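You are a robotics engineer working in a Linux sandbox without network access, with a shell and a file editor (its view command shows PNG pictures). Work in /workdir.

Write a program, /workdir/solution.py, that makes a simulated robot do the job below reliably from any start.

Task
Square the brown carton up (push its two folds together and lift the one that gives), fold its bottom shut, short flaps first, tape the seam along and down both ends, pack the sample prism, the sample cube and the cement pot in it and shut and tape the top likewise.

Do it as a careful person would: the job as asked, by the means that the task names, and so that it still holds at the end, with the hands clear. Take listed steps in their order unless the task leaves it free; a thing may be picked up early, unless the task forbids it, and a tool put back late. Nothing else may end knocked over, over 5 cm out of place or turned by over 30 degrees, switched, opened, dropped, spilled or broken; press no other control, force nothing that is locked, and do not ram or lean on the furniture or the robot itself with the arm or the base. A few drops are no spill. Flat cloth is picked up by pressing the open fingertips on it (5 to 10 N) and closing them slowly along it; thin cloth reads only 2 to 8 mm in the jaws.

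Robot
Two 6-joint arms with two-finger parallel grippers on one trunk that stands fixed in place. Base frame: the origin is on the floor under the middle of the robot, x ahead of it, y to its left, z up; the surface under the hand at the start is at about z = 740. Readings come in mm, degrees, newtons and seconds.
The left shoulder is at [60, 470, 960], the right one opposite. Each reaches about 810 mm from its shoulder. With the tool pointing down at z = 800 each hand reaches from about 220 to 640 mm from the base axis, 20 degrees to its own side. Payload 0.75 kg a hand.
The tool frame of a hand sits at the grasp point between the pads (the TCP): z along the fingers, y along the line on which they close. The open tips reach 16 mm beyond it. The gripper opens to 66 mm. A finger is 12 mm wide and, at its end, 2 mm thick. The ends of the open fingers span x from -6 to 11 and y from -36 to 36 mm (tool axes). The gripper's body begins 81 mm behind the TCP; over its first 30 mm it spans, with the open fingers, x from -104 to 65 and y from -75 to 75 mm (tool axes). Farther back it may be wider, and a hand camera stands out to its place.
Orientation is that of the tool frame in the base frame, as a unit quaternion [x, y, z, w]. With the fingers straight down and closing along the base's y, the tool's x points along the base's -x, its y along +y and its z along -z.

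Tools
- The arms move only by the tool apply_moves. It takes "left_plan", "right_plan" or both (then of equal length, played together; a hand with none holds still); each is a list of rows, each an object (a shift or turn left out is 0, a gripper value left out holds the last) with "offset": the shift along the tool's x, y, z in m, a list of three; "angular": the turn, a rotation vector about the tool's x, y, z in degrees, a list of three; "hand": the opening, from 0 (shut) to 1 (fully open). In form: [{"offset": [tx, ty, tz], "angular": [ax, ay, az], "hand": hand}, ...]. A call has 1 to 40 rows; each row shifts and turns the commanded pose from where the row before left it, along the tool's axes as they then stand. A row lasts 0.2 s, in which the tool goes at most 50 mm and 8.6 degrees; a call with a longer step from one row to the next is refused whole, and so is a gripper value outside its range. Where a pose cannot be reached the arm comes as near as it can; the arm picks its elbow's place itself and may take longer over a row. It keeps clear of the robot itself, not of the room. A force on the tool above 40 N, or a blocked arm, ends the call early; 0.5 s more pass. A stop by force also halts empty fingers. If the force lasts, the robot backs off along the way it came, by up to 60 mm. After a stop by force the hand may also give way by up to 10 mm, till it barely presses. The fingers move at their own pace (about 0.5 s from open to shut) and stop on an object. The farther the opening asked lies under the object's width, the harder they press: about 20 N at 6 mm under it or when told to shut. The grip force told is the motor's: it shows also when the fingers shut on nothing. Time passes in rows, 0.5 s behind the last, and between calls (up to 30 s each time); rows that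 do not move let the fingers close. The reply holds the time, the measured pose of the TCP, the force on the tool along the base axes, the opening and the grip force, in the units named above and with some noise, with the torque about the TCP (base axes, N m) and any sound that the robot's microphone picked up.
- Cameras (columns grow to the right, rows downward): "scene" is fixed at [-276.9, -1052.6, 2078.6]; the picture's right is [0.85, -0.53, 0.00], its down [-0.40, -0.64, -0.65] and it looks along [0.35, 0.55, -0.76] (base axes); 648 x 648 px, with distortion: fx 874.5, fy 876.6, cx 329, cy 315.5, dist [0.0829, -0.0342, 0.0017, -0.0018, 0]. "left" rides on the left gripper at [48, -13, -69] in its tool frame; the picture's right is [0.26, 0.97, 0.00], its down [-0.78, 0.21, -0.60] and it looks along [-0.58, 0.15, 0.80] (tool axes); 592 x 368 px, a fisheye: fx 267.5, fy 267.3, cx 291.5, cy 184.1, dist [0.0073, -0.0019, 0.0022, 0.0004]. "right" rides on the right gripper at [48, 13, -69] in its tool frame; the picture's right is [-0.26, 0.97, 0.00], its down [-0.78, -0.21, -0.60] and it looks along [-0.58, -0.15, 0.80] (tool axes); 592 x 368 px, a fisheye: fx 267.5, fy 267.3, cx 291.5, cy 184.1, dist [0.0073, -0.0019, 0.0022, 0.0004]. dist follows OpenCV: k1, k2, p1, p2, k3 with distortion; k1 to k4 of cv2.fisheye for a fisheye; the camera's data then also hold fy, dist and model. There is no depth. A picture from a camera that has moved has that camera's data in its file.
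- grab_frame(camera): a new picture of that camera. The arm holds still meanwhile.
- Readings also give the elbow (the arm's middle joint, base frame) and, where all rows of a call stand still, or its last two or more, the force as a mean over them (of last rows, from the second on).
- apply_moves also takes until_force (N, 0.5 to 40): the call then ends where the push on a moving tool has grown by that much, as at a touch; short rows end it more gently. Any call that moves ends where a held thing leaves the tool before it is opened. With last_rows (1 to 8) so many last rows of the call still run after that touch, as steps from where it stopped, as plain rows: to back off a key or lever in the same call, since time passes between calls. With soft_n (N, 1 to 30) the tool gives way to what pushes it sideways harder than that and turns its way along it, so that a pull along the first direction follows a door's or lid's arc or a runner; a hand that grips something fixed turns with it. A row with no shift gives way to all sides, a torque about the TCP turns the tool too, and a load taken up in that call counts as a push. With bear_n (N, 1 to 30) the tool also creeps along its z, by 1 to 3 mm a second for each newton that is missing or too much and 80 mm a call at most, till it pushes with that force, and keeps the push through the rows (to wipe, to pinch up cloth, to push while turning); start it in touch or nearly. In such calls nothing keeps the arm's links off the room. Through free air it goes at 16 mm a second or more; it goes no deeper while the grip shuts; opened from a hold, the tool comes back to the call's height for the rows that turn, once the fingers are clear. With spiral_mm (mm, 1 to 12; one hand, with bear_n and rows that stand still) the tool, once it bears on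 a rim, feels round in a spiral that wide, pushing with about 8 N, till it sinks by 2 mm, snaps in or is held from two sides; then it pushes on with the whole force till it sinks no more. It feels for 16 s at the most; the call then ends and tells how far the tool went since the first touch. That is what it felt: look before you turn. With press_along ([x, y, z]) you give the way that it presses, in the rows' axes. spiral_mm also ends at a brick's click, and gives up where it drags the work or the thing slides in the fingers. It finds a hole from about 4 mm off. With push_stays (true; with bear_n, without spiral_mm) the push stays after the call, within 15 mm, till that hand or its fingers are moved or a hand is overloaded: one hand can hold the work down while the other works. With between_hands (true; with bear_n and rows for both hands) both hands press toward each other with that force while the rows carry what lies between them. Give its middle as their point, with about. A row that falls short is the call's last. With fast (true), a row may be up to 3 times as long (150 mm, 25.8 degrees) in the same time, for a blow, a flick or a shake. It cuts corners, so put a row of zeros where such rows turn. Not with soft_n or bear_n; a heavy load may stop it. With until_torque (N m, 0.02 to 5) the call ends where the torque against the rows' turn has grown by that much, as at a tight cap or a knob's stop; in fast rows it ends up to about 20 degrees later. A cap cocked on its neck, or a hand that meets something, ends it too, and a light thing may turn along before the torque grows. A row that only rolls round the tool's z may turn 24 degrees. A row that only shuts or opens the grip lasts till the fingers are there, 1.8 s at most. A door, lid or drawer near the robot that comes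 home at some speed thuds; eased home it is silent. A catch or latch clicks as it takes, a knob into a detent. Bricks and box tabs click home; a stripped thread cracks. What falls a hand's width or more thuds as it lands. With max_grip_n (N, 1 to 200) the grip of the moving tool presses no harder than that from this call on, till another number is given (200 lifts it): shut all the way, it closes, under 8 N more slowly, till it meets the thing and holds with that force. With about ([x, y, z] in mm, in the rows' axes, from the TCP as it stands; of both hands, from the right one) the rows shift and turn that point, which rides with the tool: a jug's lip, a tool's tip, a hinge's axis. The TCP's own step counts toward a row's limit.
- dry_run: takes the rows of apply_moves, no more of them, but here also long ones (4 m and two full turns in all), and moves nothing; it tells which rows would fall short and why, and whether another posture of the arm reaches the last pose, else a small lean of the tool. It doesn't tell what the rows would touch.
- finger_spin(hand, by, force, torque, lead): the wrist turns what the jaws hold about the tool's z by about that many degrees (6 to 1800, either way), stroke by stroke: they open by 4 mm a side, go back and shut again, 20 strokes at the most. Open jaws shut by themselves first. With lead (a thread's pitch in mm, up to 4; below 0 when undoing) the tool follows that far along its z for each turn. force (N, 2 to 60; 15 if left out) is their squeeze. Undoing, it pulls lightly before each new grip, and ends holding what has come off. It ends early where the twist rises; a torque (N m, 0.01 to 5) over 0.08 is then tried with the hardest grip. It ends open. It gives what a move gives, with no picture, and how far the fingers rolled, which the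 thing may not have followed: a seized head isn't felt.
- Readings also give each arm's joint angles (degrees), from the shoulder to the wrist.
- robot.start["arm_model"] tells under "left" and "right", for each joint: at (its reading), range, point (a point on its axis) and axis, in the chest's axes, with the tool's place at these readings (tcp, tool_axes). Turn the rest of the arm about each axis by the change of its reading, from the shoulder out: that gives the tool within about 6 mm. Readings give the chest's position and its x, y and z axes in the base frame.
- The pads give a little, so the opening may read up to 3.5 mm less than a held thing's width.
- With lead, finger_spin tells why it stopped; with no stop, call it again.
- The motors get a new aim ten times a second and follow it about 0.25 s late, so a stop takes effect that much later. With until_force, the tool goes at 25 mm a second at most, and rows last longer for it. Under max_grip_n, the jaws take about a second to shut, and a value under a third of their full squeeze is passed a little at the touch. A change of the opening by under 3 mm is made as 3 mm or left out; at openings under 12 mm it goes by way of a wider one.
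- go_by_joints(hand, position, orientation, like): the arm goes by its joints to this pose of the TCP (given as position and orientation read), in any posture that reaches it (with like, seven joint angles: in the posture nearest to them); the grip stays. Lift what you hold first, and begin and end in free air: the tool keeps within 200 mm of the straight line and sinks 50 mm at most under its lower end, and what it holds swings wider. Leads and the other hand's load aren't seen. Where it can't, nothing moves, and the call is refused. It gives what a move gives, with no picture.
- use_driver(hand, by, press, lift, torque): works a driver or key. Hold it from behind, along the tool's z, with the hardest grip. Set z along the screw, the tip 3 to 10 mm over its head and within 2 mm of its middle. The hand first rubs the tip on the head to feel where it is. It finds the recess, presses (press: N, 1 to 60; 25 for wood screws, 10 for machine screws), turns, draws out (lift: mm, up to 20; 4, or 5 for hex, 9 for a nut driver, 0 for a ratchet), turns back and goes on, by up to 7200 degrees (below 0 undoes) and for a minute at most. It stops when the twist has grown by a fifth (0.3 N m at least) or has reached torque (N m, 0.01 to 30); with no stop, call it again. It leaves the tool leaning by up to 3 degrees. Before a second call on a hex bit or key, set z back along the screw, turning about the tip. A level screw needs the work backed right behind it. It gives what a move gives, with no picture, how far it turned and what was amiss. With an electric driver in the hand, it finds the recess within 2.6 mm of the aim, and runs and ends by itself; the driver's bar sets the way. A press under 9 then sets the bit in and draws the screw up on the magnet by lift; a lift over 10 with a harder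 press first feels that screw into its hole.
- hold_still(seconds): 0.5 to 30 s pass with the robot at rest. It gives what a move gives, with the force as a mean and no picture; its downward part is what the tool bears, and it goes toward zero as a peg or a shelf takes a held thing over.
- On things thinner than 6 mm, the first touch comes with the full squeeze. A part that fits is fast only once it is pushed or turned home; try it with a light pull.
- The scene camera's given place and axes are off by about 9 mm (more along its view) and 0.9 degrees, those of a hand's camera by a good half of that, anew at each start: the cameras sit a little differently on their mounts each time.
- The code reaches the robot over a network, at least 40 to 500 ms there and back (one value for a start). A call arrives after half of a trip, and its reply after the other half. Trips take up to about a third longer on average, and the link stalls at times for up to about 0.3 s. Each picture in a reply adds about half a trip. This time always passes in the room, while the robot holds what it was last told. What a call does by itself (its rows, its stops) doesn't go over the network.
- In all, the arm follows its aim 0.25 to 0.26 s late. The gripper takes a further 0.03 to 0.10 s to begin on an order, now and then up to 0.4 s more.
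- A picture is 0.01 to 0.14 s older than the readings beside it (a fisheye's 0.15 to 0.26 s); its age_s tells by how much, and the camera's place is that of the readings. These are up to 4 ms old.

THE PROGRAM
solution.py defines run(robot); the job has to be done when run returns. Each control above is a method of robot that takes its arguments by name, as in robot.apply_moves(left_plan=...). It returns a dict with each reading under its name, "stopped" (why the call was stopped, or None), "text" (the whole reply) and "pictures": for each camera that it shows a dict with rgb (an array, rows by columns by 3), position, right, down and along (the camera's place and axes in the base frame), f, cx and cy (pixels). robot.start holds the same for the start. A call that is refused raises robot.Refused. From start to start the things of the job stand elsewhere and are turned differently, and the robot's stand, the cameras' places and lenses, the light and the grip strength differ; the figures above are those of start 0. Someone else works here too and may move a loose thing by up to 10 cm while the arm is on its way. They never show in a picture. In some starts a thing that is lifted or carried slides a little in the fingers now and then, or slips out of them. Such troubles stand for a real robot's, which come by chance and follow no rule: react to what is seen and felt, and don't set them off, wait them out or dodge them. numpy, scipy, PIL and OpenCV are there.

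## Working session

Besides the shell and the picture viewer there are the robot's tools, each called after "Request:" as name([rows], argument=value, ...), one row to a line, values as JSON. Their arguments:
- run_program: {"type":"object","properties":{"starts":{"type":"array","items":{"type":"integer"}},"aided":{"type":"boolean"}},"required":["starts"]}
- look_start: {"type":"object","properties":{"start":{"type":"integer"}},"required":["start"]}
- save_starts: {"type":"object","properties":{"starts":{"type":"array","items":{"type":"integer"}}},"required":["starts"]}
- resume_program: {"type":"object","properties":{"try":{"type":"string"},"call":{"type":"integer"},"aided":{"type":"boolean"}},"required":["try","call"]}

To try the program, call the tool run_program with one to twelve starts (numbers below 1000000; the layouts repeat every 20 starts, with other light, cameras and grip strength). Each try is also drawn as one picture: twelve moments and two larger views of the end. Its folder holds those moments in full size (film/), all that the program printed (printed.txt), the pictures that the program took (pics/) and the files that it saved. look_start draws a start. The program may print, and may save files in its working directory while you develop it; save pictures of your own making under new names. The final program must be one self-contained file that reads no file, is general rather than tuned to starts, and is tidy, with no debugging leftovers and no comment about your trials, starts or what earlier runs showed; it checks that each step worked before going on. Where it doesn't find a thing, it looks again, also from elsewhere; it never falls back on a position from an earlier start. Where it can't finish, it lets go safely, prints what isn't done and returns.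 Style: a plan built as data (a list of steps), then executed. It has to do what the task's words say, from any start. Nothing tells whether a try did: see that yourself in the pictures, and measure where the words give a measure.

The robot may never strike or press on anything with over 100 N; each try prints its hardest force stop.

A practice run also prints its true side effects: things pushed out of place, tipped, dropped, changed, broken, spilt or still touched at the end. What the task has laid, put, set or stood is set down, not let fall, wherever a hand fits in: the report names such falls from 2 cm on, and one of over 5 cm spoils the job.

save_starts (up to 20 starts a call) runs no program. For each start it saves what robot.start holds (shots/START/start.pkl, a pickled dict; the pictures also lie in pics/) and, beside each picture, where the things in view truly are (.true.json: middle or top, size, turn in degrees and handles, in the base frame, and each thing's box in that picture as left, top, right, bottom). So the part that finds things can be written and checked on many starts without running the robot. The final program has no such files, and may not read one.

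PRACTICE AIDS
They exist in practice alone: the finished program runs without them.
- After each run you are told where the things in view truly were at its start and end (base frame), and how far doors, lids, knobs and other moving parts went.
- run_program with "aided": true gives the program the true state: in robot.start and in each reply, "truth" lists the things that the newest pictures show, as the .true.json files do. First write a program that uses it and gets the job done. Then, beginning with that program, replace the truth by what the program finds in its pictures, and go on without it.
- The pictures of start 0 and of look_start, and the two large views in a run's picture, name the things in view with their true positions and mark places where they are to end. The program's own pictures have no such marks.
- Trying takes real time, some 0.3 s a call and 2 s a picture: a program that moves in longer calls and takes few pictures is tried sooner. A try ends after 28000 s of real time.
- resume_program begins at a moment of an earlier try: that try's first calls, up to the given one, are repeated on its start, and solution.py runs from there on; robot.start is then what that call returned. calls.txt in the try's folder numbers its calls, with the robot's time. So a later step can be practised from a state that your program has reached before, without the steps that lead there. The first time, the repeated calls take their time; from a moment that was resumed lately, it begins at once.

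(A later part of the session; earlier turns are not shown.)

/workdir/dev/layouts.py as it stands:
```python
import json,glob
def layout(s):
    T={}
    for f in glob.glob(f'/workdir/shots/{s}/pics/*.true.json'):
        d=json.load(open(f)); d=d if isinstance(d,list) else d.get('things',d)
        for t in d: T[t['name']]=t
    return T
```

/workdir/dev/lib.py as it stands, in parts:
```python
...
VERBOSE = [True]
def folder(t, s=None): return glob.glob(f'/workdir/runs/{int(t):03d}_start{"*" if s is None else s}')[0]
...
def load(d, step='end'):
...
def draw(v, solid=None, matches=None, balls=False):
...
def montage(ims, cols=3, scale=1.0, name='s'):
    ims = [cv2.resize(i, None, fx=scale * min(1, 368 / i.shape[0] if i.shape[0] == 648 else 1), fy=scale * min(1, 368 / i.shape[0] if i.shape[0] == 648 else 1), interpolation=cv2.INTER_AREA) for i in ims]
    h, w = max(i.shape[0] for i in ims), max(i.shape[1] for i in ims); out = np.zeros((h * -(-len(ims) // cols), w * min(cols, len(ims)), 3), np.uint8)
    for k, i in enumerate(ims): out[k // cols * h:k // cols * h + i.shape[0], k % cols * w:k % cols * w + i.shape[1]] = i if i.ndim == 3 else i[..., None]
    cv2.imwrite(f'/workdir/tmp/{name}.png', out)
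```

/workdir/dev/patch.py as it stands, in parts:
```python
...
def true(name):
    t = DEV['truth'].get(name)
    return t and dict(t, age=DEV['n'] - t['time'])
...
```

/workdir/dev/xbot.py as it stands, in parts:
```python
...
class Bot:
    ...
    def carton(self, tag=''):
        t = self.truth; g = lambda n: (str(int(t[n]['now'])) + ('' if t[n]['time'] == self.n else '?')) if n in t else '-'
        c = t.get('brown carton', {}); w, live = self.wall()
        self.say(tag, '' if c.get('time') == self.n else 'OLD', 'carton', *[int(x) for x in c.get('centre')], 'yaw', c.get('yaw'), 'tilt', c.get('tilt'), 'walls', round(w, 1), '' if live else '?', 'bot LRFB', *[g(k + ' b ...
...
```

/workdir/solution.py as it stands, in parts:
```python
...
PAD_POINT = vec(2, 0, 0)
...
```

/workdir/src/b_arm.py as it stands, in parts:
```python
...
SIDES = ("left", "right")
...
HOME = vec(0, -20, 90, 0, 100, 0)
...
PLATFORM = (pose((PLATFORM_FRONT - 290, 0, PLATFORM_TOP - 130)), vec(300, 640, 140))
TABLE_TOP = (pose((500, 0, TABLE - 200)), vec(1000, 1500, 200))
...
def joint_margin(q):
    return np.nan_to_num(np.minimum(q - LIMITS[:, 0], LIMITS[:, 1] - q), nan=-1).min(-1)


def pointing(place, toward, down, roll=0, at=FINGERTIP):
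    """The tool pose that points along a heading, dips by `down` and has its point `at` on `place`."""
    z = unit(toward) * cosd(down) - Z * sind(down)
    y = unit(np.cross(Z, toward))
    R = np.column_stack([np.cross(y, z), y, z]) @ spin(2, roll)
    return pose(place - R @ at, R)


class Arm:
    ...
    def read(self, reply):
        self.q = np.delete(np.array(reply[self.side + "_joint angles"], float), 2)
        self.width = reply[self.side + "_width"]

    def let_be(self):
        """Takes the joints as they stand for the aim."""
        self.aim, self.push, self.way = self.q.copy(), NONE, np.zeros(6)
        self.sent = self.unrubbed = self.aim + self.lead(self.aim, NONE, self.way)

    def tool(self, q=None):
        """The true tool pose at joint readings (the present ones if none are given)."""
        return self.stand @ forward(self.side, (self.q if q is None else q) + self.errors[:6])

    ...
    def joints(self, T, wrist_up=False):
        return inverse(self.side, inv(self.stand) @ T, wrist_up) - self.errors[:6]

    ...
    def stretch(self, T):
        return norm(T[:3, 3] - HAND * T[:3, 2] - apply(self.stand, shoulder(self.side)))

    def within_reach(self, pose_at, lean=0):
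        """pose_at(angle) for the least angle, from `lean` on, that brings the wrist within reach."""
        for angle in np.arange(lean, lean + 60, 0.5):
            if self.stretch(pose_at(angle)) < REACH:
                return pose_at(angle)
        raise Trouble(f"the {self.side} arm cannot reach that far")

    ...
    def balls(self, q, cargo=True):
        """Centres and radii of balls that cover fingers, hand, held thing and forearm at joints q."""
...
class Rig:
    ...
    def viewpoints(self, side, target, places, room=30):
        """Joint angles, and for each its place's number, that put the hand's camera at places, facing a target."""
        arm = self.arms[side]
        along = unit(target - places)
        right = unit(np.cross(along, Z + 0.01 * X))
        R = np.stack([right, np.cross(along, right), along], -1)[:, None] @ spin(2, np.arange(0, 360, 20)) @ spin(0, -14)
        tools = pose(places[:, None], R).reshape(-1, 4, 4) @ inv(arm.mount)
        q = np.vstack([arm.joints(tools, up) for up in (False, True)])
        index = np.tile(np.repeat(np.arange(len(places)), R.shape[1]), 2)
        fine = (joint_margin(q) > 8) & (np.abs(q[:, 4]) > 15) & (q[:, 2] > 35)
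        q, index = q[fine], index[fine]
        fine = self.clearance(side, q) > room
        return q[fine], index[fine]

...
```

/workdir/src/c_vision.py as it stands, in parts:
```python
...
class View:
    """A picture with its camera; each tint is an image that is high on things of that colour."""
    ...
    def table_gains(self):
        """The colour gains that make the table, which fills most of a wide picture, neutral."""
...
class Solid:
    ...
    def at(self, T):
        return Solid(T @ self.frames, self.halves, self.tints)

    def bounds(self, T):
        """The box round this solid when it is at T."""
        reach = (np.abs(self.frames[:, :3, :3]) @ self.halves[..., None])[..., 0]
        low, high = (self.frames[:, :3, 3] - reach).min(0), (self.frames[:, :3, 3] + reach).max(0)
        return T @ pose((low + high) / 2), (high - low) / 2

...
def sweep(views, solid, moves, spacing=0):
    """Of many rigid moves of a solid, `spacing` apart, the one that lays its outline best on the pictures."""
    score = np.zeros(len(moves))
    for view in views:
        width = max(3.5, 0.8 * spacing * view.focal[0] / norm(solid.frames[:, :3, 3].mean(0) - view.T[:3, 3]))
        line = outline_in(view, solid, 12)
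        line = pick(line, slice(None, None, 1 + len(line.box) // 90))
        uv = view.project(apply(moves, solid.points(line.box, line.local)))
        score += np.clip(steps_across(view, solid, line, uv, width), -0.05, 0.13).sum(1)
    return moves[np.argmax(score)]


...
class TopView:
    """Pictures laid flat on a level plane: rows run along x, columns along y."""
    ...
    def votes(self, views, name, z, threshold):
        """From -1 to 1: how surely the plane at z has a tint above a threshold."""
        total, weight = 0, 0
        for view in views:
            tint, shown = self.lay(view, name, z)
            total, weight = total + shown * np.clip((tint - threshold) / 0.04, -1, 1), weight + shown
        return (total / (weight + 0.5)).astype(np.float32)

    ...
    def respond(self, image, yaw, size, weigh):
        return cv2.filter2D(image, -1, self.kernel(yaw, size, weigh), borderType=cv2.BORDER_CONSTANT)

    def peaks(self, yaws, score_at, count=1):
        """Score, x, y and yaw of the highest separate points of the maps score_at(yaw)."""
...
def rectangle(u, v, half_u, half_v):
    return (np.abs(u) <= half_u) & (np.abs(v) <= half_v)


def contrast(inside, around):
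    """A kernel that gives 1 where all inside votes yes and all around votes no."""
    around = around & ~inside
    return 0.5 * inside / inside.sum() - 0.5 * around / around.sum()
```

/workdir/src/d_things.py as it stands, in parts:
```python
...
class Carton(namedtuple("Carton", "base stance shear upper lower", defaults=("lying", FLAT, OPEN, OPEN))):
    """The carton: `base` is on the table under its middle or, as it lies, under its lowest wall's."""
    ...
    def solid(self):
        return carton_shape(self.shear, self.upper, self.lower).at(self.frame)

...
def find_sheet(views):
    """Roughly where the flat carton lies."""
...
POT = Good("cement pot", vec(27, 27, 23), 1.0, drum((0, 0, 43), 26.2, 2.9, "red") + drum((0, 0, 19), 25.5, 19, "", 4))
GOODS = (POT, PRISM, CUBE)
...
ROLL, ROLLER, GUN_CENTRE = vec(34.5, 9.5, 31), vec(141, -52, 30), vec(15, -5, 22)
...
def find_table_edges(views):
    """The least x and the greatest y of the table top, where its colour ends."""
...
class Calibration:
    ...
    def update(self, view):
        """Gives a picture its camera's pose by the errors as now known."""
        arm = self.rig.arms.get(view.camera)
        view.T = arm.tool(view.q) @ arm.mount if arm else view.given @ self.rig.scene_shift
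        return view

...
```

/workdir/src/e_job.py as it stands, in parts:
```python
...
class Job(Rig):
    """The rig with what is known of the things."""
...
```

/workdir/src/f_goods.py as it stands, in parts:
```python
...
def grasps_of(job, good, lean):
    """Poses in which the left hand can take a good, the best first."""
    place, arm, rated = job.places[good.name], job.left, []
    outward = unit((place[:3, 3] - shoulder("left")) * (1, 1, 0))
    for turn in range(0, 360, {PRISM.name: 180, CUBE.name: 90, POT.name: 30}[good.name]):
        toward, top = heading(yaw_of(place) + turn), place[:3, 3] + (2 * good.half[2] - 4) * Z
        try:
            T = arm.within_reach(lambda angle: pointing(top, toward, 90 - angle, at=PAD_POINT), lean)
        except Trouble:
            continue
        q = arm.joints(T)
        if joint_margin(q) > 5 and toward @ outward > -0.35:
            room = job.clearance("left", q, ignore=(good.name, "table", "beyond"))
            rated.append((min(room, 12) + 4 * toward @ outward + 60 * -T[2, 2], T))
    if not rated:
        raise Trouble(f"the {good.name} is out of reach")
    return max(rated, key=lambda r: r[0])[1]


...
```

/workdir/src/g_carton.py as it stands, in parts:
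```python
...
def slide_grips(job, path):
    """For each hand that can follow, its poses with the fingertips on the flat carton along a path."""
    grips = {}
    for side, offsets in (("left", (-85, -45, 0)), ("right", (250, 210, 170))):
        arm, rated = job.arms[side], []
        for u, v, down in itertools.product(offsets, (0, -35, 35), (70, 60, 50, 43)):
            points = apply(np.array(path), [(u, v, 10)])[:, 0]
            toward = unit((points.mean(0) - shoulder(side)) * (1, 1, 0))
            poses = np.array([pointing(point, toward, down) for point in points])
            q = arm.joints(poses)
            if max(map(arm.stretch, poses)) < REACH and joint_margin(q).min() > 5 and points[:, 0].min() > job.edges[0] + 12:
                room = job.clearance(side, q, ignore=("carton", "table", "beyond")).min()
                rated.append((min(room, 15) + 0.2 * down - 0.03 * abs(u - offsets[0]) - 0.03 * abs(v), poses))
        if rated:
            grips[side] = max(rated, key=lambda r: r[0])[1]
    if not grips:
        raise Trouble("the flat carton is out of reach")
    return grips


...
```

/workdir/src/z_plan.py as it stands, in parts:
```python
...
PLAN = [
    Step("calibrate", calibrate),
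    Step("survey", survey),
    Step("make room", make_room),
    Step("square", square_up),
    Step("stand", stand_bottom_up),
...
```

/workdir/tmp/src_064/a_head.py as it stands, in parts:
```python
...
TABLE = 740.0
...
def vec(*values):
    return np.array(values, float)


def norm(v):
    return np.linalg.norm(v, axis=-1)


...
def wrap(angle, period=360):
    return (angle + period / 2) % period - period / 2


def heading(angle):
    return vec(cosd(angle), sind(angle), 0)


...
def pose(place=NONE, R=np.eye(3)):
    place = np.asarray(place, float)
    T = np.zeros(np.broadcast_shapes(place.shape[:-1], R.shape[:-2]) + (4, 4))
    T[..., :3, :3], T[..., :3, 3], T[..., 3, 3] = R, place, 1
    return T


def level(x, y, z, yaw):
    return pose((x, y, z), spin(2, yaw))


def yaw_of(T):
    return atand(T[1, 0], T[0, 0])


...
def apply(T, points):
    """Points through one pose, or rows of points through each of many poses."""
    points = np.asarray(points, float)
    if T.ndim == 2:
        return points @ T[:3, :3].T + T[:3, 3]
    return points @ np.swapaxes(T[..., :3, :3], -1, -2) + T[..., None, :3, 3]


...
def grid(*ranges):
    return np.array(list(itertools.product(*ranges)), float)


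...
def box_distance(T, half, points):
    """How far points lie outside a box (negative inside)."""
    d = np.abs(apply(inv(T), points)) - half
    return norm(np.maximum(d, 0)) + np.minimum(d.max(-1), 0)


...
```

```bash
cd /workdir; cat > dev/fake.py <<'E'
"""Kinematic dry run on the true layouts: python3 dev/fake.py LAYOUTS [from step] [-v]"""
import sys
exec(open('/workdir/dev/lib.py').read()); exec(open('/workdir/dev/layouts.py').read())
VERBOSE[0] = '-v' in sys.argv
KNOWN = pickle.load(open('/workdir/dev/known.pkl', 'rb'))
class Dry(Job):
    worst = {}
    def call(self, control, **a):
        self.n += 1
        for s, arm in self.arms.items():
            for r in a.get(s + '_plan', []):
                if norm(vec(*r['offset'])) > .05 or norm(vec(*r['angular'])) > 8.6: print('   LONG ROW', self.step, r)
                if 'hand' in r: arm.width = max(66 * r['hand'], self.thick.get(s, 0) if r['hand'] == 0 else 0)
            arm.q = arm.aim.copy()
        if any(p in a for p in ('right_plan',)) and self.step.startswith('tape'): self.heard += ['rip', 'snap']
        return dict(stopped=None)
    def play(self, paths, openings=None, **o):
        for s, path in paths.items():
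            q = np.array([p[0] for p in path]); c, r = self.arms[s].balls(q)
            d = {'platform': (box_distance(*PLATFORM, c) - r).min(), 'table': (box_distance(*TABLE_TOP, c[:, 14:]) - r[14:]).min(), 'margin': joint_margin(q).min(), 'stretch': 604 - max(self.arms[s].stretch(self.arms[s].tool(x)) for x in q)}
            for g in GOODS:
                if g.name in self.places and self.step not in ('make room',) and 'pack' not in self.step: d['goods'] = min(d.get('goods', 99), (box_distance(*g.solid.bounds(self.places[g.name]), c) - r).min())
            o_ = SIDES[s == 'left']; qo = np.array([paths[o_][min(i, len(paths[o_]) - 1)][0] for i in range(len(path))]) if o_ in paths else np.tile(self.arms[o_].aim, (len(q), 1))
            c2, r2 = self.arms[o_].balls(qo); d['other'] = (norm(c[:, :, None] - c2[:, None]) - r[:, None] - r2).min()
            for k, v in d.items():
                if v < {'margin': 4, 'stretch': 4}.get(k, 3): self.worst[self.step, s[0], k] = round(min(v, self.worst.get((self.step, s[0], k), 99)), 1)
        Job.play(self, paths, openings, **o)
    def look(self, camera): return None
    def measure_carton(self, *h, guesses=None): pass
    def find_goods(self, goods): pass
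    def find_gun(self): self.gun = self.gun_home
def look_again(job, good, reach=0): job.thick['left'] = 2 * good.half[1] - 2; return 0
def truth_hold(*a): pass
exec(open('/workdir/dev/fake_more.py').read())
def dry(s):
    T = layout(s); job = Dry(NoRobot); job.n = 0; job.thick = {}; job.worst = {}
    for a in job.arms.values(): a.q = HOME.copy(); a.let_be()
    P = lambda t: level(*t[0][:2], TABLE, t[1]); k = KNOWN[s]
    job.carton = Carton(P(k['brown carton'])); job.gun = job.gun_home = P(k['blue tape gun']); job.edges = k.get('edges', (230, 330))
    job.places = {g.name: P(k[g.name]) for g in GOODS}
    far = apply(job.carton.base, grid((-120, 290), (142,), (0,)))[:, 0].max()
    job.unknown = {"beyond": (pose((far + 300, -250, 870)), vec(300, 350, 140))}
    acts = []
    for f in ('pull_in', 'set_aside'):
        if not hasattr(globals()[f], 'orig'):
            def wrapf(f=f, o=globals()[f]):
                def w(job, good, *a): o(job, good, *a); job.acts.append(f"{f[:4]} {good.name.split()[1]} {np.round(job.places[good.name][:2, 3]).astype(int)}")
                w.orig = o; return w
            globals()[f] = wrapf()
    job.acts = acts
    for step in PLAN[2:]:
        job.step = step.name
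        try: step.action(job, *step.arguments)
        except Trouble as t:
            print(s, 'TROUBLE in', step.name, t); 
            if VERBOSE[0]: traceback.print_exc()
            break
    print(s, job.n, 'calls', *acts * ('-a' in sys.argv), {' '.join(k): float(v) for k, v in job.worst.items()})
for s in (range(20) if sys.argv[1] == 'all' else map(int, sys.argv[1].split(','))): dry(s)
E
touch dev/fake_more.py
cat > tmp/k.py <<'E'
import glob,json,pickle,re
exec(open('/workdir/dev/layouts.py').read())
K={}
for s in range(20):
    T=layout(s)
    for f in glob.glob(f'/workdir/**/*start{s}/**/000_*.true.json',recursive=True)+glob.glob(f'/workdir/start{s}/**/*.true.json',recursive=True):
        d=json.load(open(f)); d=d if isinstance(d,list) else d.get('things',d)
        for t in d: T.setdefault(t['name'],t)
    K[s]={k:(t['centre'],t['yaw']) for k,t in T.items() if k in('brown carton','blue tape gun','sample prism','sample cube','cement pot','leaflet')}
    print(s,[k for k in('brown carton','blue tape gun','leaflet') if k not in K[s]])
pickle.dump(K,open('/workdir/dev/known.pkl','wb'))
E
python3 tmp/k.py | tr '\n' ' '; ls runs | tail -12; ls runs/064_start1; ls pics | head
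```

```text
0 ['blue tape gun'] 1 ['blue tape gun', 'leaflet'] 2 ['blue tape gun'] 3 ['blue tape gun', 'leaflet'] 4 ['blue tape gun', 'leaflet'] 5 ['leaflet'] 6 ['blue tape gun', 'leaflet'] 7 ['blue tape gun', 'leaflet'] 8 ['blue tape gun', 'leaflet'] 9 ['blue tape gun', 'leaflet'] 10 [] 11 ['blue tape gun', 'leaflet'] 12 ['blue tape gun'] 13 ['blue tape gun', 'leaflet'] 14 ['blue tape gun', 'leaflet'] 15 ['blue tape gun'] 16 ['blue tape gun', 'leaflet'] 17 ['blue tape gun', 'leaflet'] 18 [] 19 ['brown carton', 'leaflet'] 060_start14
061_start14
062_start14
063_start0
064_start1
064_start11
064_start12
064_start15
064_start19
064_start2
064_start5
064_start7
calls.txt
dev.pkl
film
film.png
log.txt
pics
printed.txt
solution.py
```

```bash
cd /workdir; cat > tmp/k2.py <<'E'
exec(open('/workdir/dev/lib.py').read()); VERBOSE[0]=False
K=pickle.load(open('/workdir/dev/known.pkl','rb'))
for s in range(20):
    st=pickle.load(open(f'/workdir/shots/{s}/start.pkl','rb')); v=View(st['pictures']['scene']); v.gains=v.table_gains()
    if 'blue tape gun' not in K[s]:
        plane = TopView((100, 800), (-950, -100), 4); views=[v,v]
        hub, tape = (plane.votes(views, name, TABLE + 54, limit) for name, limit in (("blue", 0.12), ("orange", 0.08)))
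        handle = plane.votes(views, "blue", TABLE + 44, 0.12)
        roll = (plane.respond(hub, 0, 60, lambda u, v: contrast(np.hypot(u, v) < 33, np.hypot(u, v) < 54)) + plane.respond(tape, 0, 60, lambda u, v: -contrast(np.hypot(u, v) < 37, np.hypot(u, v) < 52)))
        score, x, y, yaw = plane.peaks(range(0, 360, 4), lambda yaw: roll + plane.respond(handle, yaw, 200, lambda u, v: contrast(rectangle(u + 128, v + 26, 58, 10), rectangle(u + 128, v + 26, 58, 35))))[0]
        G=level(x,y,TABLE,yaw)@pose(-ROLL*(1,1,0)); K[s]['blue tape gun']=(G[:3,3].round().tolist(),wrap(yaw))
    if 'brown carton' not in K[s]:
        G=find_sheet([v,v]); K[s]['brown carton']=(G[:3,3].round().tolist(),yaw_of(G))
    print(s,K[s]['blue tape gun'],K[s]['brown carton'])
import re
for s in (0,1,2,5,7,11,12,15,19):
    D=pickle.load(open(folder(63 if s==0 else 64,s)+'/dev.pkl','rb')); files=sorted(glob.glob(folder(63 if s==0 else 64,s)+'/pics/*.png'),key=lambda f:int(os.path.basename(f).split('_')[0])); files=files[len(files)-len(D['views']):]; vs=[]
    for e,f in zip(D['views'],files):
        if e['step']=='survey' and e['camera']!='right':
            v=View.__new__(View); vars(v).update(e); v.tints={}; v.rgb=cv2.imread(f)[:,:,::-1].copy(); v.gains=v.table_gains() if not hasattr(v,'gains') else v.gains; vs.append(v)
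    K[s]['edges']=tuple(map(float,find_table_edges(vs))); print(s,K[s]['edges'])
pickle.dump(K,open('/workdir/dev/known.pkl','wb'))
E
python3 tmp/k2.py | tr '\n' ';'; time python3 dev/fake.py all -a
```

```text
0 ([352.0, -606.0, 740.0], -16.0) ([299.0, -120.0, 742.0], -108.0);1 ([513.0, -575.0, 740.0], -8.0) ([403.0, -170.0, 742.0], -65.0);2 ([368.0, -535.0, 740.0], 40.0) ([282.0, -102.0, 742.0], -107.0);3 ([455.0, -571.0, 740.0], 20.0) ([285.0, -77.0, 742.0], -86.0);4 ([479.0, -507.0, 740.0], 20.0) ([393.0, -97.0, 742.0], -65.0);5 ([441.0, -536.0, 769.0], 9.0) ([286.0, -157.0, 742.0], -66.0);6 ([362.0, -460.0, 740.0], 0.0) ([404.0, -76.0, 742.0], -120.0);7 ([418.0, -700.0, 740.0], 0.0) ([307.0, -143.0, 742.0], -81.0);8 ([436.0, -606.0, 740.0], 12.0) ([321.0, -219.0, 742.0], -96.0);9 ([466.0, -520.0, 740.0], 0.0) ([359.0, -145.0, 742.0], -55.0);10 ([548.0, -618.0, 769.0], 30.0) ([376.0, -222.0, 742.0], -83.0);11 ([325.0, -545.0, 740.0], -44.0) ([428.0, -152.0, 742.0], -99.0);12 ([340.0, -697.0, 740.0], 24.0) ([264.0, -231.0, 742.0], -101.0);13 ([439.0, -539.0, 740.0], -40.0) ([447.0, -94.0, 742.0], -108.0);14 ([416.0, -594.0, 740.0], 12.0) ([400.0, -165.0, 742.0], -90.0);15 ([447.0, -578.0, 740.0], 152.0) ([361.0, -83.0, 742.0], -91.0);16 ([416.0, -550.0, 740.0], 12.0) ([400.0, -115.0, 742.0], -90.0);17 ([563.0, -551.0, 740.0], 20.0) ([347.0, -151.0, 742.0], -71.0);18 ([496.0, -628.0, 769.0], 29.0) ([385.0, -118.0, 742.0], -106.0);19 ([426.0, -657.0, 769.0], 5.0) ([522.0, -195.0, 740.0], np.float64(-90.0));0 (200.0, 400.0);1 (248.0, 356.0);2 (192.0, 404.0);5 (200.0, 348.0);7 (212.0, 300.0);11 (260.0, 344.0);12 (188.0, 296.0);15 (208.0, 400.0);19 (200.0, 304.0);0 TROUBLE in square the right arm cannot reach [ 277. -294.  774.]
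0 40 calls set_ pot [280 270] set_ cube [370 310] {'make room l table': -14.1}
1 TROUBLE in square the right arm cannot reach [ 352. -384.  766.]
1 49 calls pull prism [491 216] set_ pot [380 270] set_ cube [560 150] {'make room l table': -14.1, 'make room l stretch': 3.3}
2 TROUBLE in square the right arm cannot reach [ 263. -277.  774.]
2 41 calls set_ pot [280 270] set_ cube [490 140] {'make room l platform': 1.4, 'make room l table': -14.1}
3 108 calls set_ pot [370 270] pull prism [451 158] set_ prism [470 180] set_ cube [530 120] {'make room l table': -14.1}
4 84 calls pull prism [510 251] set_ pot [390 270] set_ cube [530 120] {'make room l table': -14.1}
5 TROUBLE in square the right arm cannot reach [ 329. -348.  780.]
5 67 calls set_ cube [440 220] pull prism [443 148] set_ prism [520 260] set_ pot [320 270] {'make room l table': -14.1}
6 78 calls set_ pot [280 270] set_ cube [420 250] {'make room l table': -14.1}
7 79 calls pull prism [400 103] pull cube [523 105] set_ prism [320 250] {'make room l table': -8.0}
8 TROUBLE in square the right arm cannot reach [ 335. -393.  774.]
8 64 calls set_ cube [410 260] pull prism [424 128] set_ prism [470 180] set_ pot [290 270] {'make room l table': -14.1}
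9 TROUBLE in square the right arm cannot reach [ 337. -350.  766.]
9 42 calls set_ pot [520 130] set_ cube [300 270] {'make room l table': -14.1}
10 TROUBLE in square the right arm cannot reach [ 362. -423.  766.]
10 64 calls pull prism [437 142] set_ prism [450 180] set_ pot [310 270] set_ cube [520 240] {'make room l table': -14.1}
11 TROUBLE in square the right arm cannot reach [ 334. -339.  766.]
11 48 calls set_ pot [600 280] pull prism [485 207] set_ cube [540 130] {'make room l table': -14.1, 'make room l margin': 3.3}
12 101 calls set_ prism [430 190] set_ pot [520 130] set_ cube [520 230] {'make room l table': -14.1}
13 100 calls pull prism [452 160] set_ prism [470 180] set_ pot [380 270] set_ cube [530 130] {'make room l table': -14.1}
14 TROUBLE in square the right arm cannot reach [ 354. -400.  766.]
14 49 calls pull prism [482 202] set_ pot [440 130] set_ cube [360 270] {'make room l table': -14.1}
15 82 calls set_ prism [460 200] set_ cube [530 120] {'make room l table': -9.5}
16 TROUBLE in square the right arm cannot reach [ 346. -358.  766.]
16 51 calls pull prism [480 199] set_ pot [340 270] set_ cube [590 200] {'make room l table': -14.1, 'make room l stretch': 2.1}
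17 64 calls set_ cube [480 140] {'make room l table': -9.5}
18 TROUBLE in square the right arm cannot reach [ 347. -369.  766.]
18 63 calls set_ cube [410 260] pull prism [443 149] set_ prism [470 180] set_ pot [320 270] {'make room l table': -14.1}
19 TROUBLE in square the right arm cannot reach [ 329. -390.  780.]
19 68 calls pull prism [355  67] set_ pot [450 130] pull cube [522 103] set_ prism [460 220] set_ cube [580 240] {'make room l table': -14.1, 'make room l stretch': 3.3}
real	0m35.704s
user	0m33.777s
sys	0m1.151s
```

```bash
cd /workdir; cat > tmp/k3.py <<'E'
exec(open('/workdir/dev/lib.py').read()); VERBOSE[0]=False
K=pickle.load(open('/workdir/dev/known.pkl','rb'))
for s in (0,1,2,5,7,11,12,15,19):
    D=pickle.load(open(folder(63 if s==0 else 64,s)+'/dev.pkl','rb')); t=D['views'][-1]['truth']
    for k in('blue tape gun','brown carton','leaflet'):
        if k in t: K[s][k]=(t[k]['centre'],t[k]['yaw'])
    print(s,K[s].get('blue tape gun'),K[s].get('leaflet'))
K[13]['blue tape gun']=([455,-530,740],10)
pickle.dump(K,open('/workdir/dev/known.pkl','wb'))
E
python3 tmp/k3.py
python3 - <<'E'
def sub(f,a,b):
    s=open(f).read(); assert s.count(a)==1,(f,a,s.count(a)); open(f,'w').write(s.replace(a,b))
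sub('/workdir/src/b_arm.py','''def pointing(''','''def easy(q):
    """Whether postures are clear of the joints' ends and of the straight wrist."""
    return (joint_margin(q) > 6) & (np.abs(q[..., 4]) > 15)


def pointing(''')
sub('/workdir/src/b_arm.py','(joint_margin(q) > 8) & (np.abs(q[:, 4]) > 15) & (q[:, 2] > 35)','easy(q) & (q[:, 2] > 35)')
sub('/workdir/src/g_carton.py','(70, 60, 50, 43)','(88, 75, 62, 52, 43)')
sub('/workdir/src/g_carton.py','joint_margin(q).min() > 5','easy(q).all()')
sub('/workdir/src/f_goods.py','joint_margin(q) > 5','easy(q)')
sub('/workdir/dev/fake.py',"c[:, 14:]) - r[14:]","c[:, 14:22]) - r[14:22]")
E
time python3 dev/fake.py all
```

```text
0 ([386.0, -588.0, 769.0], -15.0) ([604.0, -163.0, 873.0], -86.0)
1 ([520.0, -580.0, 769.0], -8.0) ([875.0, -147.0, 873.0], -89.0)
2 ([359.0, -544.0, 769.0], 38.0) ([683.0, -131.0, 873.0], -82.0)
5 ([441.0, -536.0, 769.0], 9.0) ([724.0, -284.0, 873.0], -89.0)
7 ([417.0, -700.0, 769.0], 4.0) ([726.0, -328.0, 873.0], -102.0)
11 ([431.0, -580.0, 769.0], 10.0) ([791.0, -335.0, 873.0], -97.0)
12 ([329.0, -703.0, 769.0], 22.0) ([636.0, -195.0, 873.0], -69.0)
15 ([488.0, -572.0, 769.0], -5.0) ([746.0, -94.0, 873.0], -105.0)
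19 ([426.0, -657.0, 769.0], 5.0) ([786.0, -211.0, 873.0], -81.0)
0 82 calls {}
1 85 calls {'make room l stretch': 3.3}
2 85 calls {'make room l platform': 1.4}
3 109 calls {}
4 85 calls {}
5 104 calls {}
6 79 calls {}
7 80 calls {}
8 105 calls {}
9 79 calls {}
10 100 calls {}
11 84 calls {'make room l margin': 3.3}
12 103 calls {}
13 99 calls {}
14 85 calls {}
15 84 calls {}
16 89 calls {'make room l stretch': 2.1}
17 63 calls {}
18 102 calls {}
19 TROUBLE in make room the sample cube is out of reach
19 45 calls {}
real	0m58.172s
user	0m55.318s
sys	0m2.890s
```

```bash
cd /workdir; python3 dev/fake.py 19 -v -a 2>&1 | tail -22 | cut -c1-200; dev/build
```

```text
Traceback (most recent call last):
  File "/workdir/dev/fake.py", line 53, in dry
    try: step.action(job, *step.arguments)
         ~~~~~~~~~~~^^^^^^^^^^^^^^^^^^^^^^
  File "<string>", line 1457, in make_room
  File "<string>", line 1447, in arrange
  File "/workdir/dev/fake.py", line 47, in w
    def w(job, good, *a): o(job, good, *a); job.acts.append(f"{f[:4]} {good.name.split()[1]} {np.round(job.places[good.name][:2, 3]).astype(int)}")
                          ~^^^^^^^^^^^^^^^
  File "<string>", line 1411, in set_aside
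  File "<string>", line 1378, in take
  File "<string>", line 1348, in hover_over
  File "<string>", line 1378, in <lambda>
  File "<string>", line 1329, in grasps_of
Trouble: the sample cube is out of reach
  aside cement pot [450. 130.] -41.08
  aside sample prism [460. 220.] -32.01
  aside sample cube [580. 240.] -23.86
19 TROUBLE in make room the sample cube is out of reach
19 45 calls pull prism [355  67] set_ pot [450 130] pull cube [522 103] set_ prism [460 220] {}
```

Request:
run_program(starts=[11,0], aided=true)

```text
start 11: the program ran to its end; ended at 307 s after 234 calls; force stops 0; side effects: none; picture: runs/065_start11/film.png
truly, at the start (base frame, mm): brown carton middle [428.0, -152.0, 742.0], turned -99.0 degrees; sample prism middle [659.0, 99.0, 760.0], turned 51.0 degrees; brown carton inside top [379.0, -144.0, 828.0], turned -99.0 degrees; sample cube middle [403.0, 93.0, 765.0], turned 10.0 degrees; cement pot middle [538.0, 189.0, 763.0], turned 44.0 degrees; brown carton left bottom flap middle [340.0, -102.0, 749.0], turned to 0.0 degrees (shut 90.0, open 0.0); brown carton front bottom flap middle [330.0, -136.0, 742.0], turned to 0.0 degrees (shut 90.0, open 0.0); brown carton back bottom flap middle [304.0, -304.0, 752.0], turned to 0.0 degrees (shut 90.0, open 0.0); brown carton left wall middle [434.0, -117.0, 749.0], turned to 2.0 degrees (shut 90.0, open 0.0); brown carton back wall middle [402.0, -320.0, 752.0], turned to 178.0 degrees (shut 90.0, open 0.0); brown carton left top flap middle [527.0, -132.0, 749.0], turned to 0.0 degrees (shut 90.0, open 0.0); brown carton front top flap middle [526.0, -167.0, 742.0], turned to 0.0 degrees (shut 90.0, open 0.0); brown carton back top flap middle [500.0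, -335.0, 752.0], turned to 0.0 degrees (shut 90.0, open 0.0)
truly, at the end (base frame, mm): brown carton middle [428.0, -152.0, 742.0], turned -99.0 degrees; sample prism middle [659.0, 99.0, 760.0], turned 51.0 degrees; brown carton inside top [379.0, -144.0, 828.0], turned -99.0 degrees; sample cube middle [403.0, 93.0, 765.0], turned 10.0 degrees; cement pot middle [538.0, 189.0, 763.0], turned 44.0 degrees; brown carton left bottom flap middle [340.0, -102.0, 749.0], turned to 0.0 degrees (shut 90.0, open 0.0); brown carton left wall middle [434.0, -117.0, 749.0], turned to 2.0 degrees (shut 90.0, open 0.0); brown carton front bottom flap middle [330.0, -136.0, 742.0], turned to 0.0 degrees (shut 90.0, open 0.0); brown carton left top flap middle [527.0, -132.0, 749.0], turned to 0.0 degrees (shut 90.0, open 0.0); blue tape gun middle [431.0, -580.0, 769.0], turned 10.0 degrees; brown carton front top flap middle [526.0, -167.0, 742.0], turned to 0.0 degrees (shut 90.0, open 0.0); brown carton back wall middle [402.0, -320.0, 752.0], turned to 178.0 degrees (shut 90.0, open 0.0); brown carton back bottom flap middle [304.0, -304.0, 752.0], turned to 0.0 degrees (shut 90.0, open 0.0)
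truly, parts that move: brown carton left bottom flap turns from 90 (shut) to 0 (open) degrees: 0 at the start, 0 to 0 on the way, 0 at the end; brown carton front bottom flap turns from 90 (shut) to 0 (open) degrees: 0 at the start, 0 to 0 on the way, 0 at the end; brown carton back bottom flap turns from 90 (shut) to 0 (open) degrees: 0 at the start, 0 to 0 on the way, 0 at the end; brown carton left wall turns from 90 (shut) to 0 (open) degrees: 2 at the start, 2 to 2 on the way, 2 at the end; brown carton back wall turns from 90 (shut) to 0 (open) degrees: 178 at the start, 178 to 178 on the way, 178 at the end; brown carton left top flap turns from 90 (shut) to 0 (open) degrees: 0 at the start, 0 to 0 on the way, 0 at the end; brown carton front top flap turns from 90 (shut) to 0 (open) degrees: 0 at the start, 0 to 0 on the way, 0 at the end; brown carton back top flap turns from 90 (shut) to 0 (open) degrees: 0 at the start, 0 to 0 on the way, 0 at the end
^^^^^^^^^^^^^^^^^^^^^^^^^^^^^^^^
  File "solution.py", line 1411, in set_aside
    take(job, good)
    ~~~~^^^^^^^^^^^
  File "solution.py", line 1378, in take
    T = hover_over(job, good, lambda: grasps_of(job, good, lean))
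  File "solution.py", line 1351, in hover_over
    raise Trouble(f"the {good.name} does not stay in its place")
<run_path>.Trouble: the cement pot does not stay in its place

start 0: the program ran to its end; ended at 285 s after 239 calls; force stops 0; side effects: none; picture: runs/065_start0/film.png
truly, at the start (base frame, mm): brown carton middle [299.0, -120.0, 742.0], turned -108.0 degrees; sample prism middle [467.0, 183.0, 760.0], turned -58.0 degrees; brown carton inside top [252.0, -104.0, 828.0], turned -108.0 degrees; sample cube middle [293.0, 56.0, 765.0], turned 89.0 degrees; cement pot middle [257.0, 182.0, 763.0], turned 11.0 degrees; brown carton back top flap middle [339.0, -312.0, 752.0], turned to 0.0 degrees (shut 90.0, open 0.0); brown carton front top flap middle [393.0, -151.0, 742.0], turned to 0.0 degrees (shut 90.0, open 0.0); brown carton left top flap middle [400.0, -116.0, 749.0], turned to 0.0 degrees (shut 90.0, open 0.0); brown carton back wall middle [246.0, -281.0, 752.0], turned to 178.0 degrees (shut 90.0, open 0.0); brown carton right top flap middle [325.0, -344.0, 745.0], turned to -0.0 degrees (shut 90.0, open 0.0); brown carton left wall middle [310.0, -86.0, 749.0], turned to 2.0 degrees (shut 90.0, open 0.0); leaflet middle [604.0, -163.0, 873.0], turned -86.0 degrees; brown carton right wall middle [235.0, -315.0, 745.0], turned to 2.0 degrees (shut 90.0, open 0.0); brown carton back bottom flap middle [152.0, -250.0, 752.0], turned to 0.0 degrees (shut 90.0, open 0.0); brown carton front bottom flap middle [205.0, -89.0, 742.0], turned to 0.0 degrees (shut 90.0, open 0.0); brown carton left bottom flap middle [220.0, -57.0, 749.0], turned to 0.0 degrees (shut 90.0, open 0.0)
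truly, at the end (base frame, mm): brown carton middle [299.0, -120.0, 742.0], turned -108.0 degrees; sample prism middle [467.0, 183.0, 760.0], turned -58.0 degrees; brown carton inside top [252.0, -104.0, 828.0], turned -108.0 degrees; sample cube middle [293.0, 56.0, 765.0], turned 89.0 degrees; cement pot middle [257.0, 182.0, 763.0], turned 11.0 degrees; brown carton left wall middle [310.0, -86.0, 749.0], turned to 2.0 degrees (shut 90.0, open 0.0); brown carton left top flap middle [400.0, -116.0, 749.0], turned to 0.0 degrees (shut 90.0, open 0.0); brown carton left bottom flap middle [220.0, -57.0, 749.0], turned to 0.0 degrees (shut 90.0, open 0.0); brown carton front top flap middle [393.0, -151.0, 742.0], turned to 0.0 degrees (shut 90.0, open 0.0); brown carton front bottom flap middle [205.0, -89.0, 742.0], turned to 0.0 degrees (shut 90.0, open 0.0); blue tape gun middle [386.0, -588.0, 769.0], turned -15.0 degrees; leaflet middle [604.0, -163.0, 873.0], turned -86.0 degrees; brown carton right top flap middle [325.0, -344.0, 745.0], turned to -0.0 degrees (shut 90.0, open 0.0); brown carton back top flap middle [339.0, -312.0, 752.0], turned to 0.0 degrees (shut 90.0, open 0.0)
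truly, parts that move: brown carton back top flap turns from 90 (shut) to 0 (open) degrees: 0 at the start, 0 to 0 on the way, 0 at the end; brown carton front top flap turns from 90 (shut) to 0 (open) degrees: 0 at the start, 0 to 0 on the way, 0 at the end; brown carton left top flap turns from 90 (shut) to 0 (open) degrees: 0 at the start, 0 to 0 on the way, 0 at the end; brown carton back wall turns from 90 (shut) to 0 (open) degrees: 178 at the start, 178 to 178 on the way, 178 at the end; brown carton right top flap turns from 90 (shut) to 0 (open) degrees: -0 at the start, -0 to -0 on the way, -0 at the end; brown carton left wall turns from 90 (shut) to 0 (open) degrees: 2 at the start, 2 to 2 on the way, 2 at the end; brown carton right wall turns from 90 (shut) to 0 (open) degrees: 2 at the start, 2 to 2 on the way, 2 at the end; brown carton back bottom flap turns from 90 (shut) to 0 (open) degrees: 0 at the start, 0 to 0 on the way, 0 at the end
^^^^^^^^^^^^^^^^^^^^^^^^^^^^^^^^
  File "solution.py", line 1411, in set_aside
    take(job, good)
    ~~~~^^^^^^^^^^^
  File "solution.py", line 1378, in take
    T = hover_over(job, good, lambda: grasps_of(job, good, lean))
  File "solution.py", line 1351, in hover_over
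    raise Trouble(f"the {good.name} does not stay in its place")
<run_path>.Trouble: the cement pot does not stay in its place
```

```bash
cd /workdir; dev/lg 65 0 | grep -v candidate | head -32 | cut -c1-260; cat > tmp/v.py <<'E'
exec(open('/workdir/dev/lib.py').read()); VERBOSE[0]=False
ims=[]
for s in (0,11):
    job,views=load(folder(65,s)); v=[v for v in views if v.step=='make room'][0]
    ims.append(draw(v,POT.solid.at(job.places[POT.name]),balls=True))
montage(ims,2)
E
python3 tmp/v.py
```

```text
[0] ===== calibrate clock 0 cpu 0
[16] sheet score 0.44
[67] refused go_by_joints it found no way there; nothing moved
[68] refused go_by_joints it found no way there; nothing moved
[68] refused go_by_joints it found no way there; nothing moved
[68] refused go_by_joints it found no way there; nothing moved
[69] refused go_by_joints it found no way there; nothing moved
[69] refused go_by_joints it found no way there; nothing moved
[81] refused go_by_joints it found no way there; nothing moved
[82] refused go_by_joints it found no way there; nothing moved
[82] refused go_by_joints it found no way there; nothing moved
[110] refused go_by_joints it found no way there; nothing moved
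[111] refused go_by_joints it found no way there; nothing moved
[112] refused go_by_joints it found no way there; nothing moved
[120] agreement 0.95 1.0 24 errors [ 0.14  0.64 -0.42 -0.    2.31  0.21  1.29  0.55 -2.05 -0.28 -0.36 -0.01 -0.94 -0.98  1.05 -0.58  0.1  -0.01] [ 0.73  0.11  0.08 -1.87  0.69  4.49 -1.85  0.41  1.56 -0.28 -0.26  0.05 -1.16 -1.42  7.08 -0.34 -0.2   0.28] [  6.
[120]   carton lying [ 294.11 -121.08] -108.29 shear 2.2 [0 0 0 0] None front wall [ 294. -121.  742.] | true cent [299.0, -120.0, 742.0] yaw -108.0 tilt 0 2.0 0? None 0? 0?
[120] ===== survey clock 177 cpu 20
[138]    table 0.06 0.07
[138]   seen cement pot [252.07 179.22] -2.12 None | true cent [257.0, 182.0, 763.0] yaw 11.0 tilt 0
[138]   seen sample prism [462.79 180.42] 121.77 None | true cent [467.0, 183.0, 760.0] yaw -58.0 tilt 0
[138]   seen sample cube [289.29  53.42] -0.48 None | true cent [293.0, 56.0, 765.0] yaw 89.0 tilt 0
[147]    gun 1.9 [ 383.52 -589.36] -14.95 361 0.76
[147]   seen blue tape gun [ 383.52 -589.36] -14.95 None | true cent [386.0, -588.0, 769.0] yaw -15.0 tilt 0
[149] ===== make room clock 209 cpu 25
[149]   aside cement pot [280. 270.] -42.27
[154]   seen cement pot [238.07 165.22] -12.12 (0, 0.0) | true cent [257.0, 182.0, 763.0] yaw 11.0 tilt 0
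[170]   seen cement pot [252.46 179.2 ] -1.92 None | true cent [257.0, 182.0, 763.0] yaw 11.0 tilt 0
[173]   seen cement pot [236.29 162.9 ] -11.86 (2, 0.07) | true cent [257.0, 182.0, 763.0] yaw 11.0 tilt 0
[189]   seen cement pot [252.36 179.44] 1.92 None | true cent [257.0, 182.0, 763.0] yaw 11.0 tilt 0
[192]   seen cement pot [241.24 168.91] -8.06 (2, 0.07) | true cent [257.0, 182.0, 763.0] yaw 11.0 tilt 0
[208]   seen cement pot [252.38 179.43] -1.89 None | true cent [257.0, 182.0, 763.0] yaw 11.0 tilt 0
[211]   seen cement pot [239.96 167.03] -17.89 (4, 0.13) | true cent [257.0, 182.0, 763.0] yaw 11.0 tilt 0
```

View /workdir/tmp/s.png

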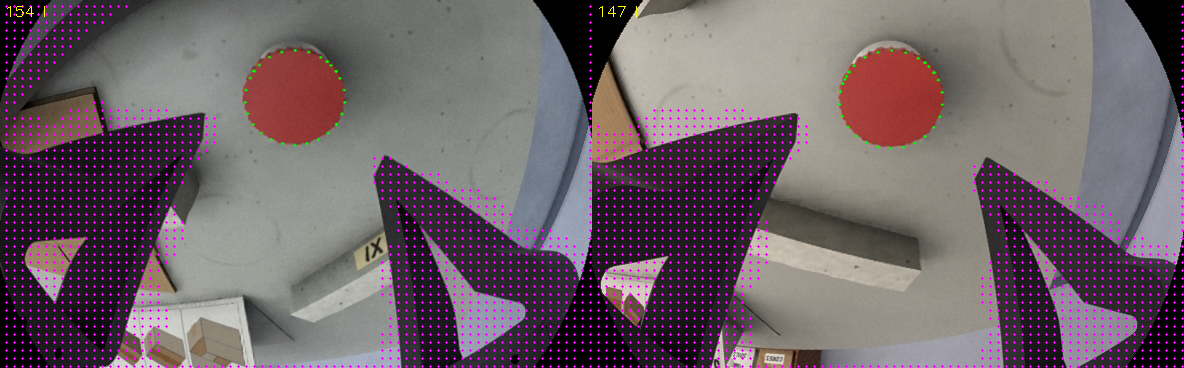

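```bash
cd /workdir; sed -i 's/line = outline_in(view, solid, 12)/line = outline_in(view, solid)/' src/c_vision.py; cat > tmp/t.py <<'E'
exec(open('/workdir/dev/lib.py').read())
job=Job(NoRobot); K=pickle.load(open('/workdir/dev/known.pkl','rb'))[19]; print(K['sample cube'])
place=level(522,103,740,K['sample cube'][1]); arm=job.left
for turn in range(0,360,90):
    toward, top = heading(yaw_of(place) + turn), place[:3, 3] + 46 * Z
    T = arm.within_reach(lambda angle: pointing(top, toward, 90 - angle, at=PAD_POINT), 0); print(arm.joints(T), arm.stretch(T))
E
python3 tmp/t.py
```

```text
([592.0, 47.0, 765.0], 9.0)
[38.32 64.06 35.9  -0.   80.04 47.32] 591.9401086754814
[ 38.33  62.87  38.29  -0.    78.85 137.33] 589.1166884621518
[  38.61   62.92   38.19    0.     78.9  -132.39] 589.2383963569068
[ 38.59  64.11  35.79   0.    80.1  -42.41] 592.0612361702022
```

```bash
cd /workdir; sed -i 's/return (joint_margin(q) > 6) & (np.abs(q\[..., 4\]) > 15)/return (joint_margin(q) > 3) \& (np.abs(q[..., 4]) > 15)/; s/fine = easy(q) & (q\[:, 2\] > 35)/fine = easy(q) \& (joint_margin(q) > 8) \& (q[:, 2] > 35)/' src/b_arm.py; grep -n "easy" src/b_arm.py; python3 dev/fake.py 19; dev/build from 65:11 "make room"
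```

```text
66:def easy(q):
390:        fine = easy(q) & (joint_margin(q) > 8) & (q[:, 2] > 35)
19 104 calls {'make room l stretch': 3.3}
runs/065_start11 call 142 make room
```

Request:
resume_program(try="runs/065_start11", call=142, aided=true)

```text
start 11: the program ran to its end; ended at 461 s after 148 calls; force stops 0; side effects: none; picture: runs/066_start11/film.png
truly, at the start (base frame, mm): brown carton middle [428.0, -152.0, 742.0], turned -99.0 degrees; sample prism middle [659.0, 99.0, 760.0], turned 51.0 degrees; brown carton inside top [379.0, -144.0, 828.0], turned -99.0 degrees; sample cube middle [403.0, 93.0, 765.0], turned 10.0 degrees; cement pot middle [538.0, 189.0, 763.0], turned 44.0 degrees; brown carton left bottom flap middle [340.0, -102.0, 749.0], turned to 0.0 degrees (shut 90.0, open 0.0); brown carton front bottom flap middle [330.0, -136.0, 742.0], turned to 0.0 degrees (shut 90.0, open 0.0); brown carton back bottom flap middle [304.0, -304.0, 752.0], turned to 0.0 degrees (shut 90.0, open 0.0); brown carton left wall middle [434.0, -117.0, 749.0], turned to 2.0 degrees (shut 90.0, open 0.0); brown carton back wall middle [402.0, -320.0, 752.0], turned to 178.0 degrees (shut 90.0, open 0.0); brown carton left top flap middle [527.0, -132.0, 749.0], turned to 0.0 degrees (shut 90.0, open 0.0); brown carton front top flap middle [526.0, -167.0, 742.0], turned to 0.0 degrees (shut 90.0, open 0.0); brown carton back top flap middle [500.0, -335.0, 752.0], turned to 0.0 degrees (shut 90.0, open 0.0)
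truly, at the end (base frame, mm): brown carton middle [260.0, -128.0, 881.0], turned -87.0 degrees; sample prism middle [483.0, 209.0, 760.0], turned 51.0 degrees; brown carton inside top [346.0, -124.0, 931.0], turned -87.0 degrees; sample cube middle [537.0, 138.0, 765.0], turned 56.0 degrees; cement pot middle [608.0, 277.0, 763.0], turned 36.0 degrees; brown carton right bottom flap middle [352.0, -249.0, 976.0], turned to 0.0 degrees (shut 90.0, open 0.0); brown carton left bottom flap middle [341.0, -6.0, 976.0], turned to 0.0 degrees (shut 90.0, open 0.0); brown carton right wall middle [352.0, -249.0, 881.0], turned to 87.2 degrees (shut 90.0, open 0.0); brown carton left wall middle [341.0, -6.0, 881.0], turned to 87.2 degrees (shut 90.0, open 0.0); brown carton back bottom flap middle [433.0, -128.0, 980.0], turned to 0.0 degrees (shut 90.0, open 0.0); brown carton front bottom flap middle [260.0, -128.0, 980.0], turned to 0.1 degrees (shut 90.0, open 0.0); brown carton back wall middle [433.0, -128.0, 881.0], turned to 92.8 degrees (shut 90.0, open 0.0); brown carton right top flap middle [352.0, -249.0, 787.0], turned to -0.0 degrees (shut 90.0, open 0.0); brown carton left top flap middle [341.0, -6.0, 787.0], turned to 0.0 degrees (shut 90.0, open 0.0); brown carton back top flap middle [433.0, -128.0, 783.0], turned to 0.5 degrees (shut 90.0, open 0.0); brown carton front top flap middle [260.0, -128.0, 783.0], turned to -0.1 degrees (shut 90.0, open 0.0)
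truly, parts that move: brown carton left bottom flap turns from 90 (shut) to 0 (open) degrees: 0 at the start, 0 to 0 on the way, 0 at the end; brown carton front bottom flap turns from 90 (shut) to 0 (open) degrees: 0 at the start, 0 to 0.1 on the way, 0.1 at the end; brown carton back bottom flap turns from 90 (shut) to 0 (open) degrees: 0 at the start, 0 to 0 on the way, 0 at the end; brown carton left wall turns from 90 (shut) to 0 (open) degrees: 2 at the start, 2 to 135 on the way, 87.2 at the end; brown carton back wall turns from 90 (shut) to 0 (open) degrees: 178 at the start, 45 to 178 on the way, 92.8 at the end; brown carton left top flap turns from 90 (shut) to 0 (open) degrees: 0 at the start, 0 to 0 on the way, 0 at the end; brown carton front top flap turns from 90 (shut) to 0 (open) degrees: 0 at the start, -0.1 to 0.1 on the way, -0.1 at the end; brown carton back top flap turns from 90 (shut) to 0 (open) degrees: 0 at the start, 0 to 0.5 on the way, 0.5 at the end
```

```bash
cd /workdir; dev/lg 66 | grep -v candidate | cut -c1-250 | head -70
```

```text
[142] ===== make room clock 0 cpu 0
[142]   aside cement pot [610. 270.] -19.98
[147]   seen cement pot [542.13 182.93] -12.11 (28, 1.0) | true cent [538.0, 189.0, 763.0] yaw 44.0 tilt 0
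[158]   held cement pot [538.55 183.51 839.91] width 52.0 | true cent [537.0, 190.0, 840.0] yaw 44.0 tilt 1
[171]   seen cement pot [613.81 269.24] -30.38 (28, 1.0) | true cent [608.0, 277.0, 763.0] yaw 36.0 tilt 0
[175]   seen sample prism [662.06  92.26] 50.7 (69, 0.74) | true cent [659.0, 99.0, 760.0] yaw 51.0 tilt 0
[184]   seen sample prism [488.03 203.84] 50.43 (67, 0.61) | true cent [483.0, 209.0, 760.0] yaw 51.0 tilt 0
[184]   aside sample cube [540. 130.] -35.31
[188]   seen sample cube [407.89  88.33] 8.96 (29, 0.55) | true cent [403.0, 93.0, 765.0] yaw 10.0 tilt 0
[195]   held sample cube [407.33  89.06 841.54] width 49.7 | true cent [405.0, 94.0, 842.0] yaw 10.0 tilt 1
[208]   seen sample cube [541.76 132.73] 55.32 (36, 0.64) | true cent [537.0, 138.0, 765.0] yaw 56.0 tilt 0
[210] ===== square clock 323 cpu 2
[220]   carton lying [ 429.3  -155.89] -99.19 shear 2.2 [0 0 0 0] (18, 'lr', 185, 0.88) front wall [ 429. -156.  742.] | true cent [428.0, -152.0, 742.0] yaw -99.0 tilt 0 2.0 0 0? 0 0
[229]   carton lying [ 352.64 -139.03] -90.72 shear 2.2 [0 0 0 0] (18, 'lr', 185, 0.87) front wall [ 353. -139.  742.] | true cent [351.0, -135.0, 742.0] yaw -90.0 tilt 0 2.0 0 0? 0 0
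[236]   carton lying [ 352.1  -139.96] -90.8 shear 2.2 [0 0 0 0] (18, 'lr', 235, 1.0) front wall [ 352. -140.  742.] | true cent [351.0, -135.0, 742.0] yaw -90.0 tilt 0 2.0 0 0 0 0
[244]   squeeze 10.2 [-121.35   -1.93    0.93] [290.39  -1.04   9.16]
[245]   raised 20 miss -1.28 [-121.77   -1.89   -0.05] [280.74  -2.69  62.18] {'name': 'brown carton right wall', 'centre': [347.0, -336.0, 770.0], 'moves': 'turns', 'axis': [-1.0, 0.02, 0.0], 'pivot': [348.0, -255.0, 743.0], 'now': 19.6, 'shut_open'
[246]   raised 40 miss -1.39 [-121.25   -1.77    0.39] [251.9   -2.04 112.93] {'name': 'brown carton right wall', 'centre': [348.0, -322.0, 796.0], 'moves': 'turns', 'axis': [-1.0, 0.02, 0.0], 'pivot': [349.0, -255.0, 743.0], 'now': 39.4, 'shut_open'
[247]   raised 78 miss -0.25 [-121.21   -2.14    0.42] [157.55  -2.09 171.68] {'name': 'brown carton right wall', 'centre': [347.0, -276.0, 827.0], 'moves': 'turns', 'axis': [-1.0, 0.02, 0.0], 'pivot': [348.0, -256.0, 744.0], 'now': 78.2, 'shut_open'
[259]   carton lying [ 352.2  -142.55] -90.86 shear 77.98 [ 0 -1 -2  2] (18, 'lr', 265, 0.93) front wall [ 352. -143.  742.] | true cent [351.0, -139.0, 742.0] yaw -91.0 tilt 0 77.7 0 0 0 0
[259] ===== stand clock 406 cpu 6
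[272]   carton lying [ 351.68 -142.3 ] -90.97 shear 78.34 [ 1 -1 -2  2] (18, 'lr', 212, 0.89) front wall [ 352. -142.  742.] | true cent [351.0, -139.0, 742.0] yaw -91.0 tilt 0 OLD5 77.7 0 0 0 0
[278]   carton lying [ 351.6  -141.27] -90.92 shear 76.71 [ 8 -1  0 -1] (18, 'lr', 197, 0.89) front wall [ 352. -141.  742.] | true cent [351.0, -139.0, 742.0] yaw -91.0 tilt 0 77.7 0 0 0 0
[279]   pinched [  2.49 123.83   1.17] [   0.24 -124.79    1.25]
[280]   turned [ -4.34 120.13  29.52] [   1.32 -127.72   27.23]
[290]   carton bottom up [ 346.79 -132.67] -87.82 shear 87.86 [0 1 0 0] (18, 'lr', 365, 0.91) front wall [ 260. -133.  882.] | true cent [260.0, -128.0, 881.0] yaw -87.0 tilt 90 87.2 0 0 0 0
[290] end clock 460 cpu 10
```

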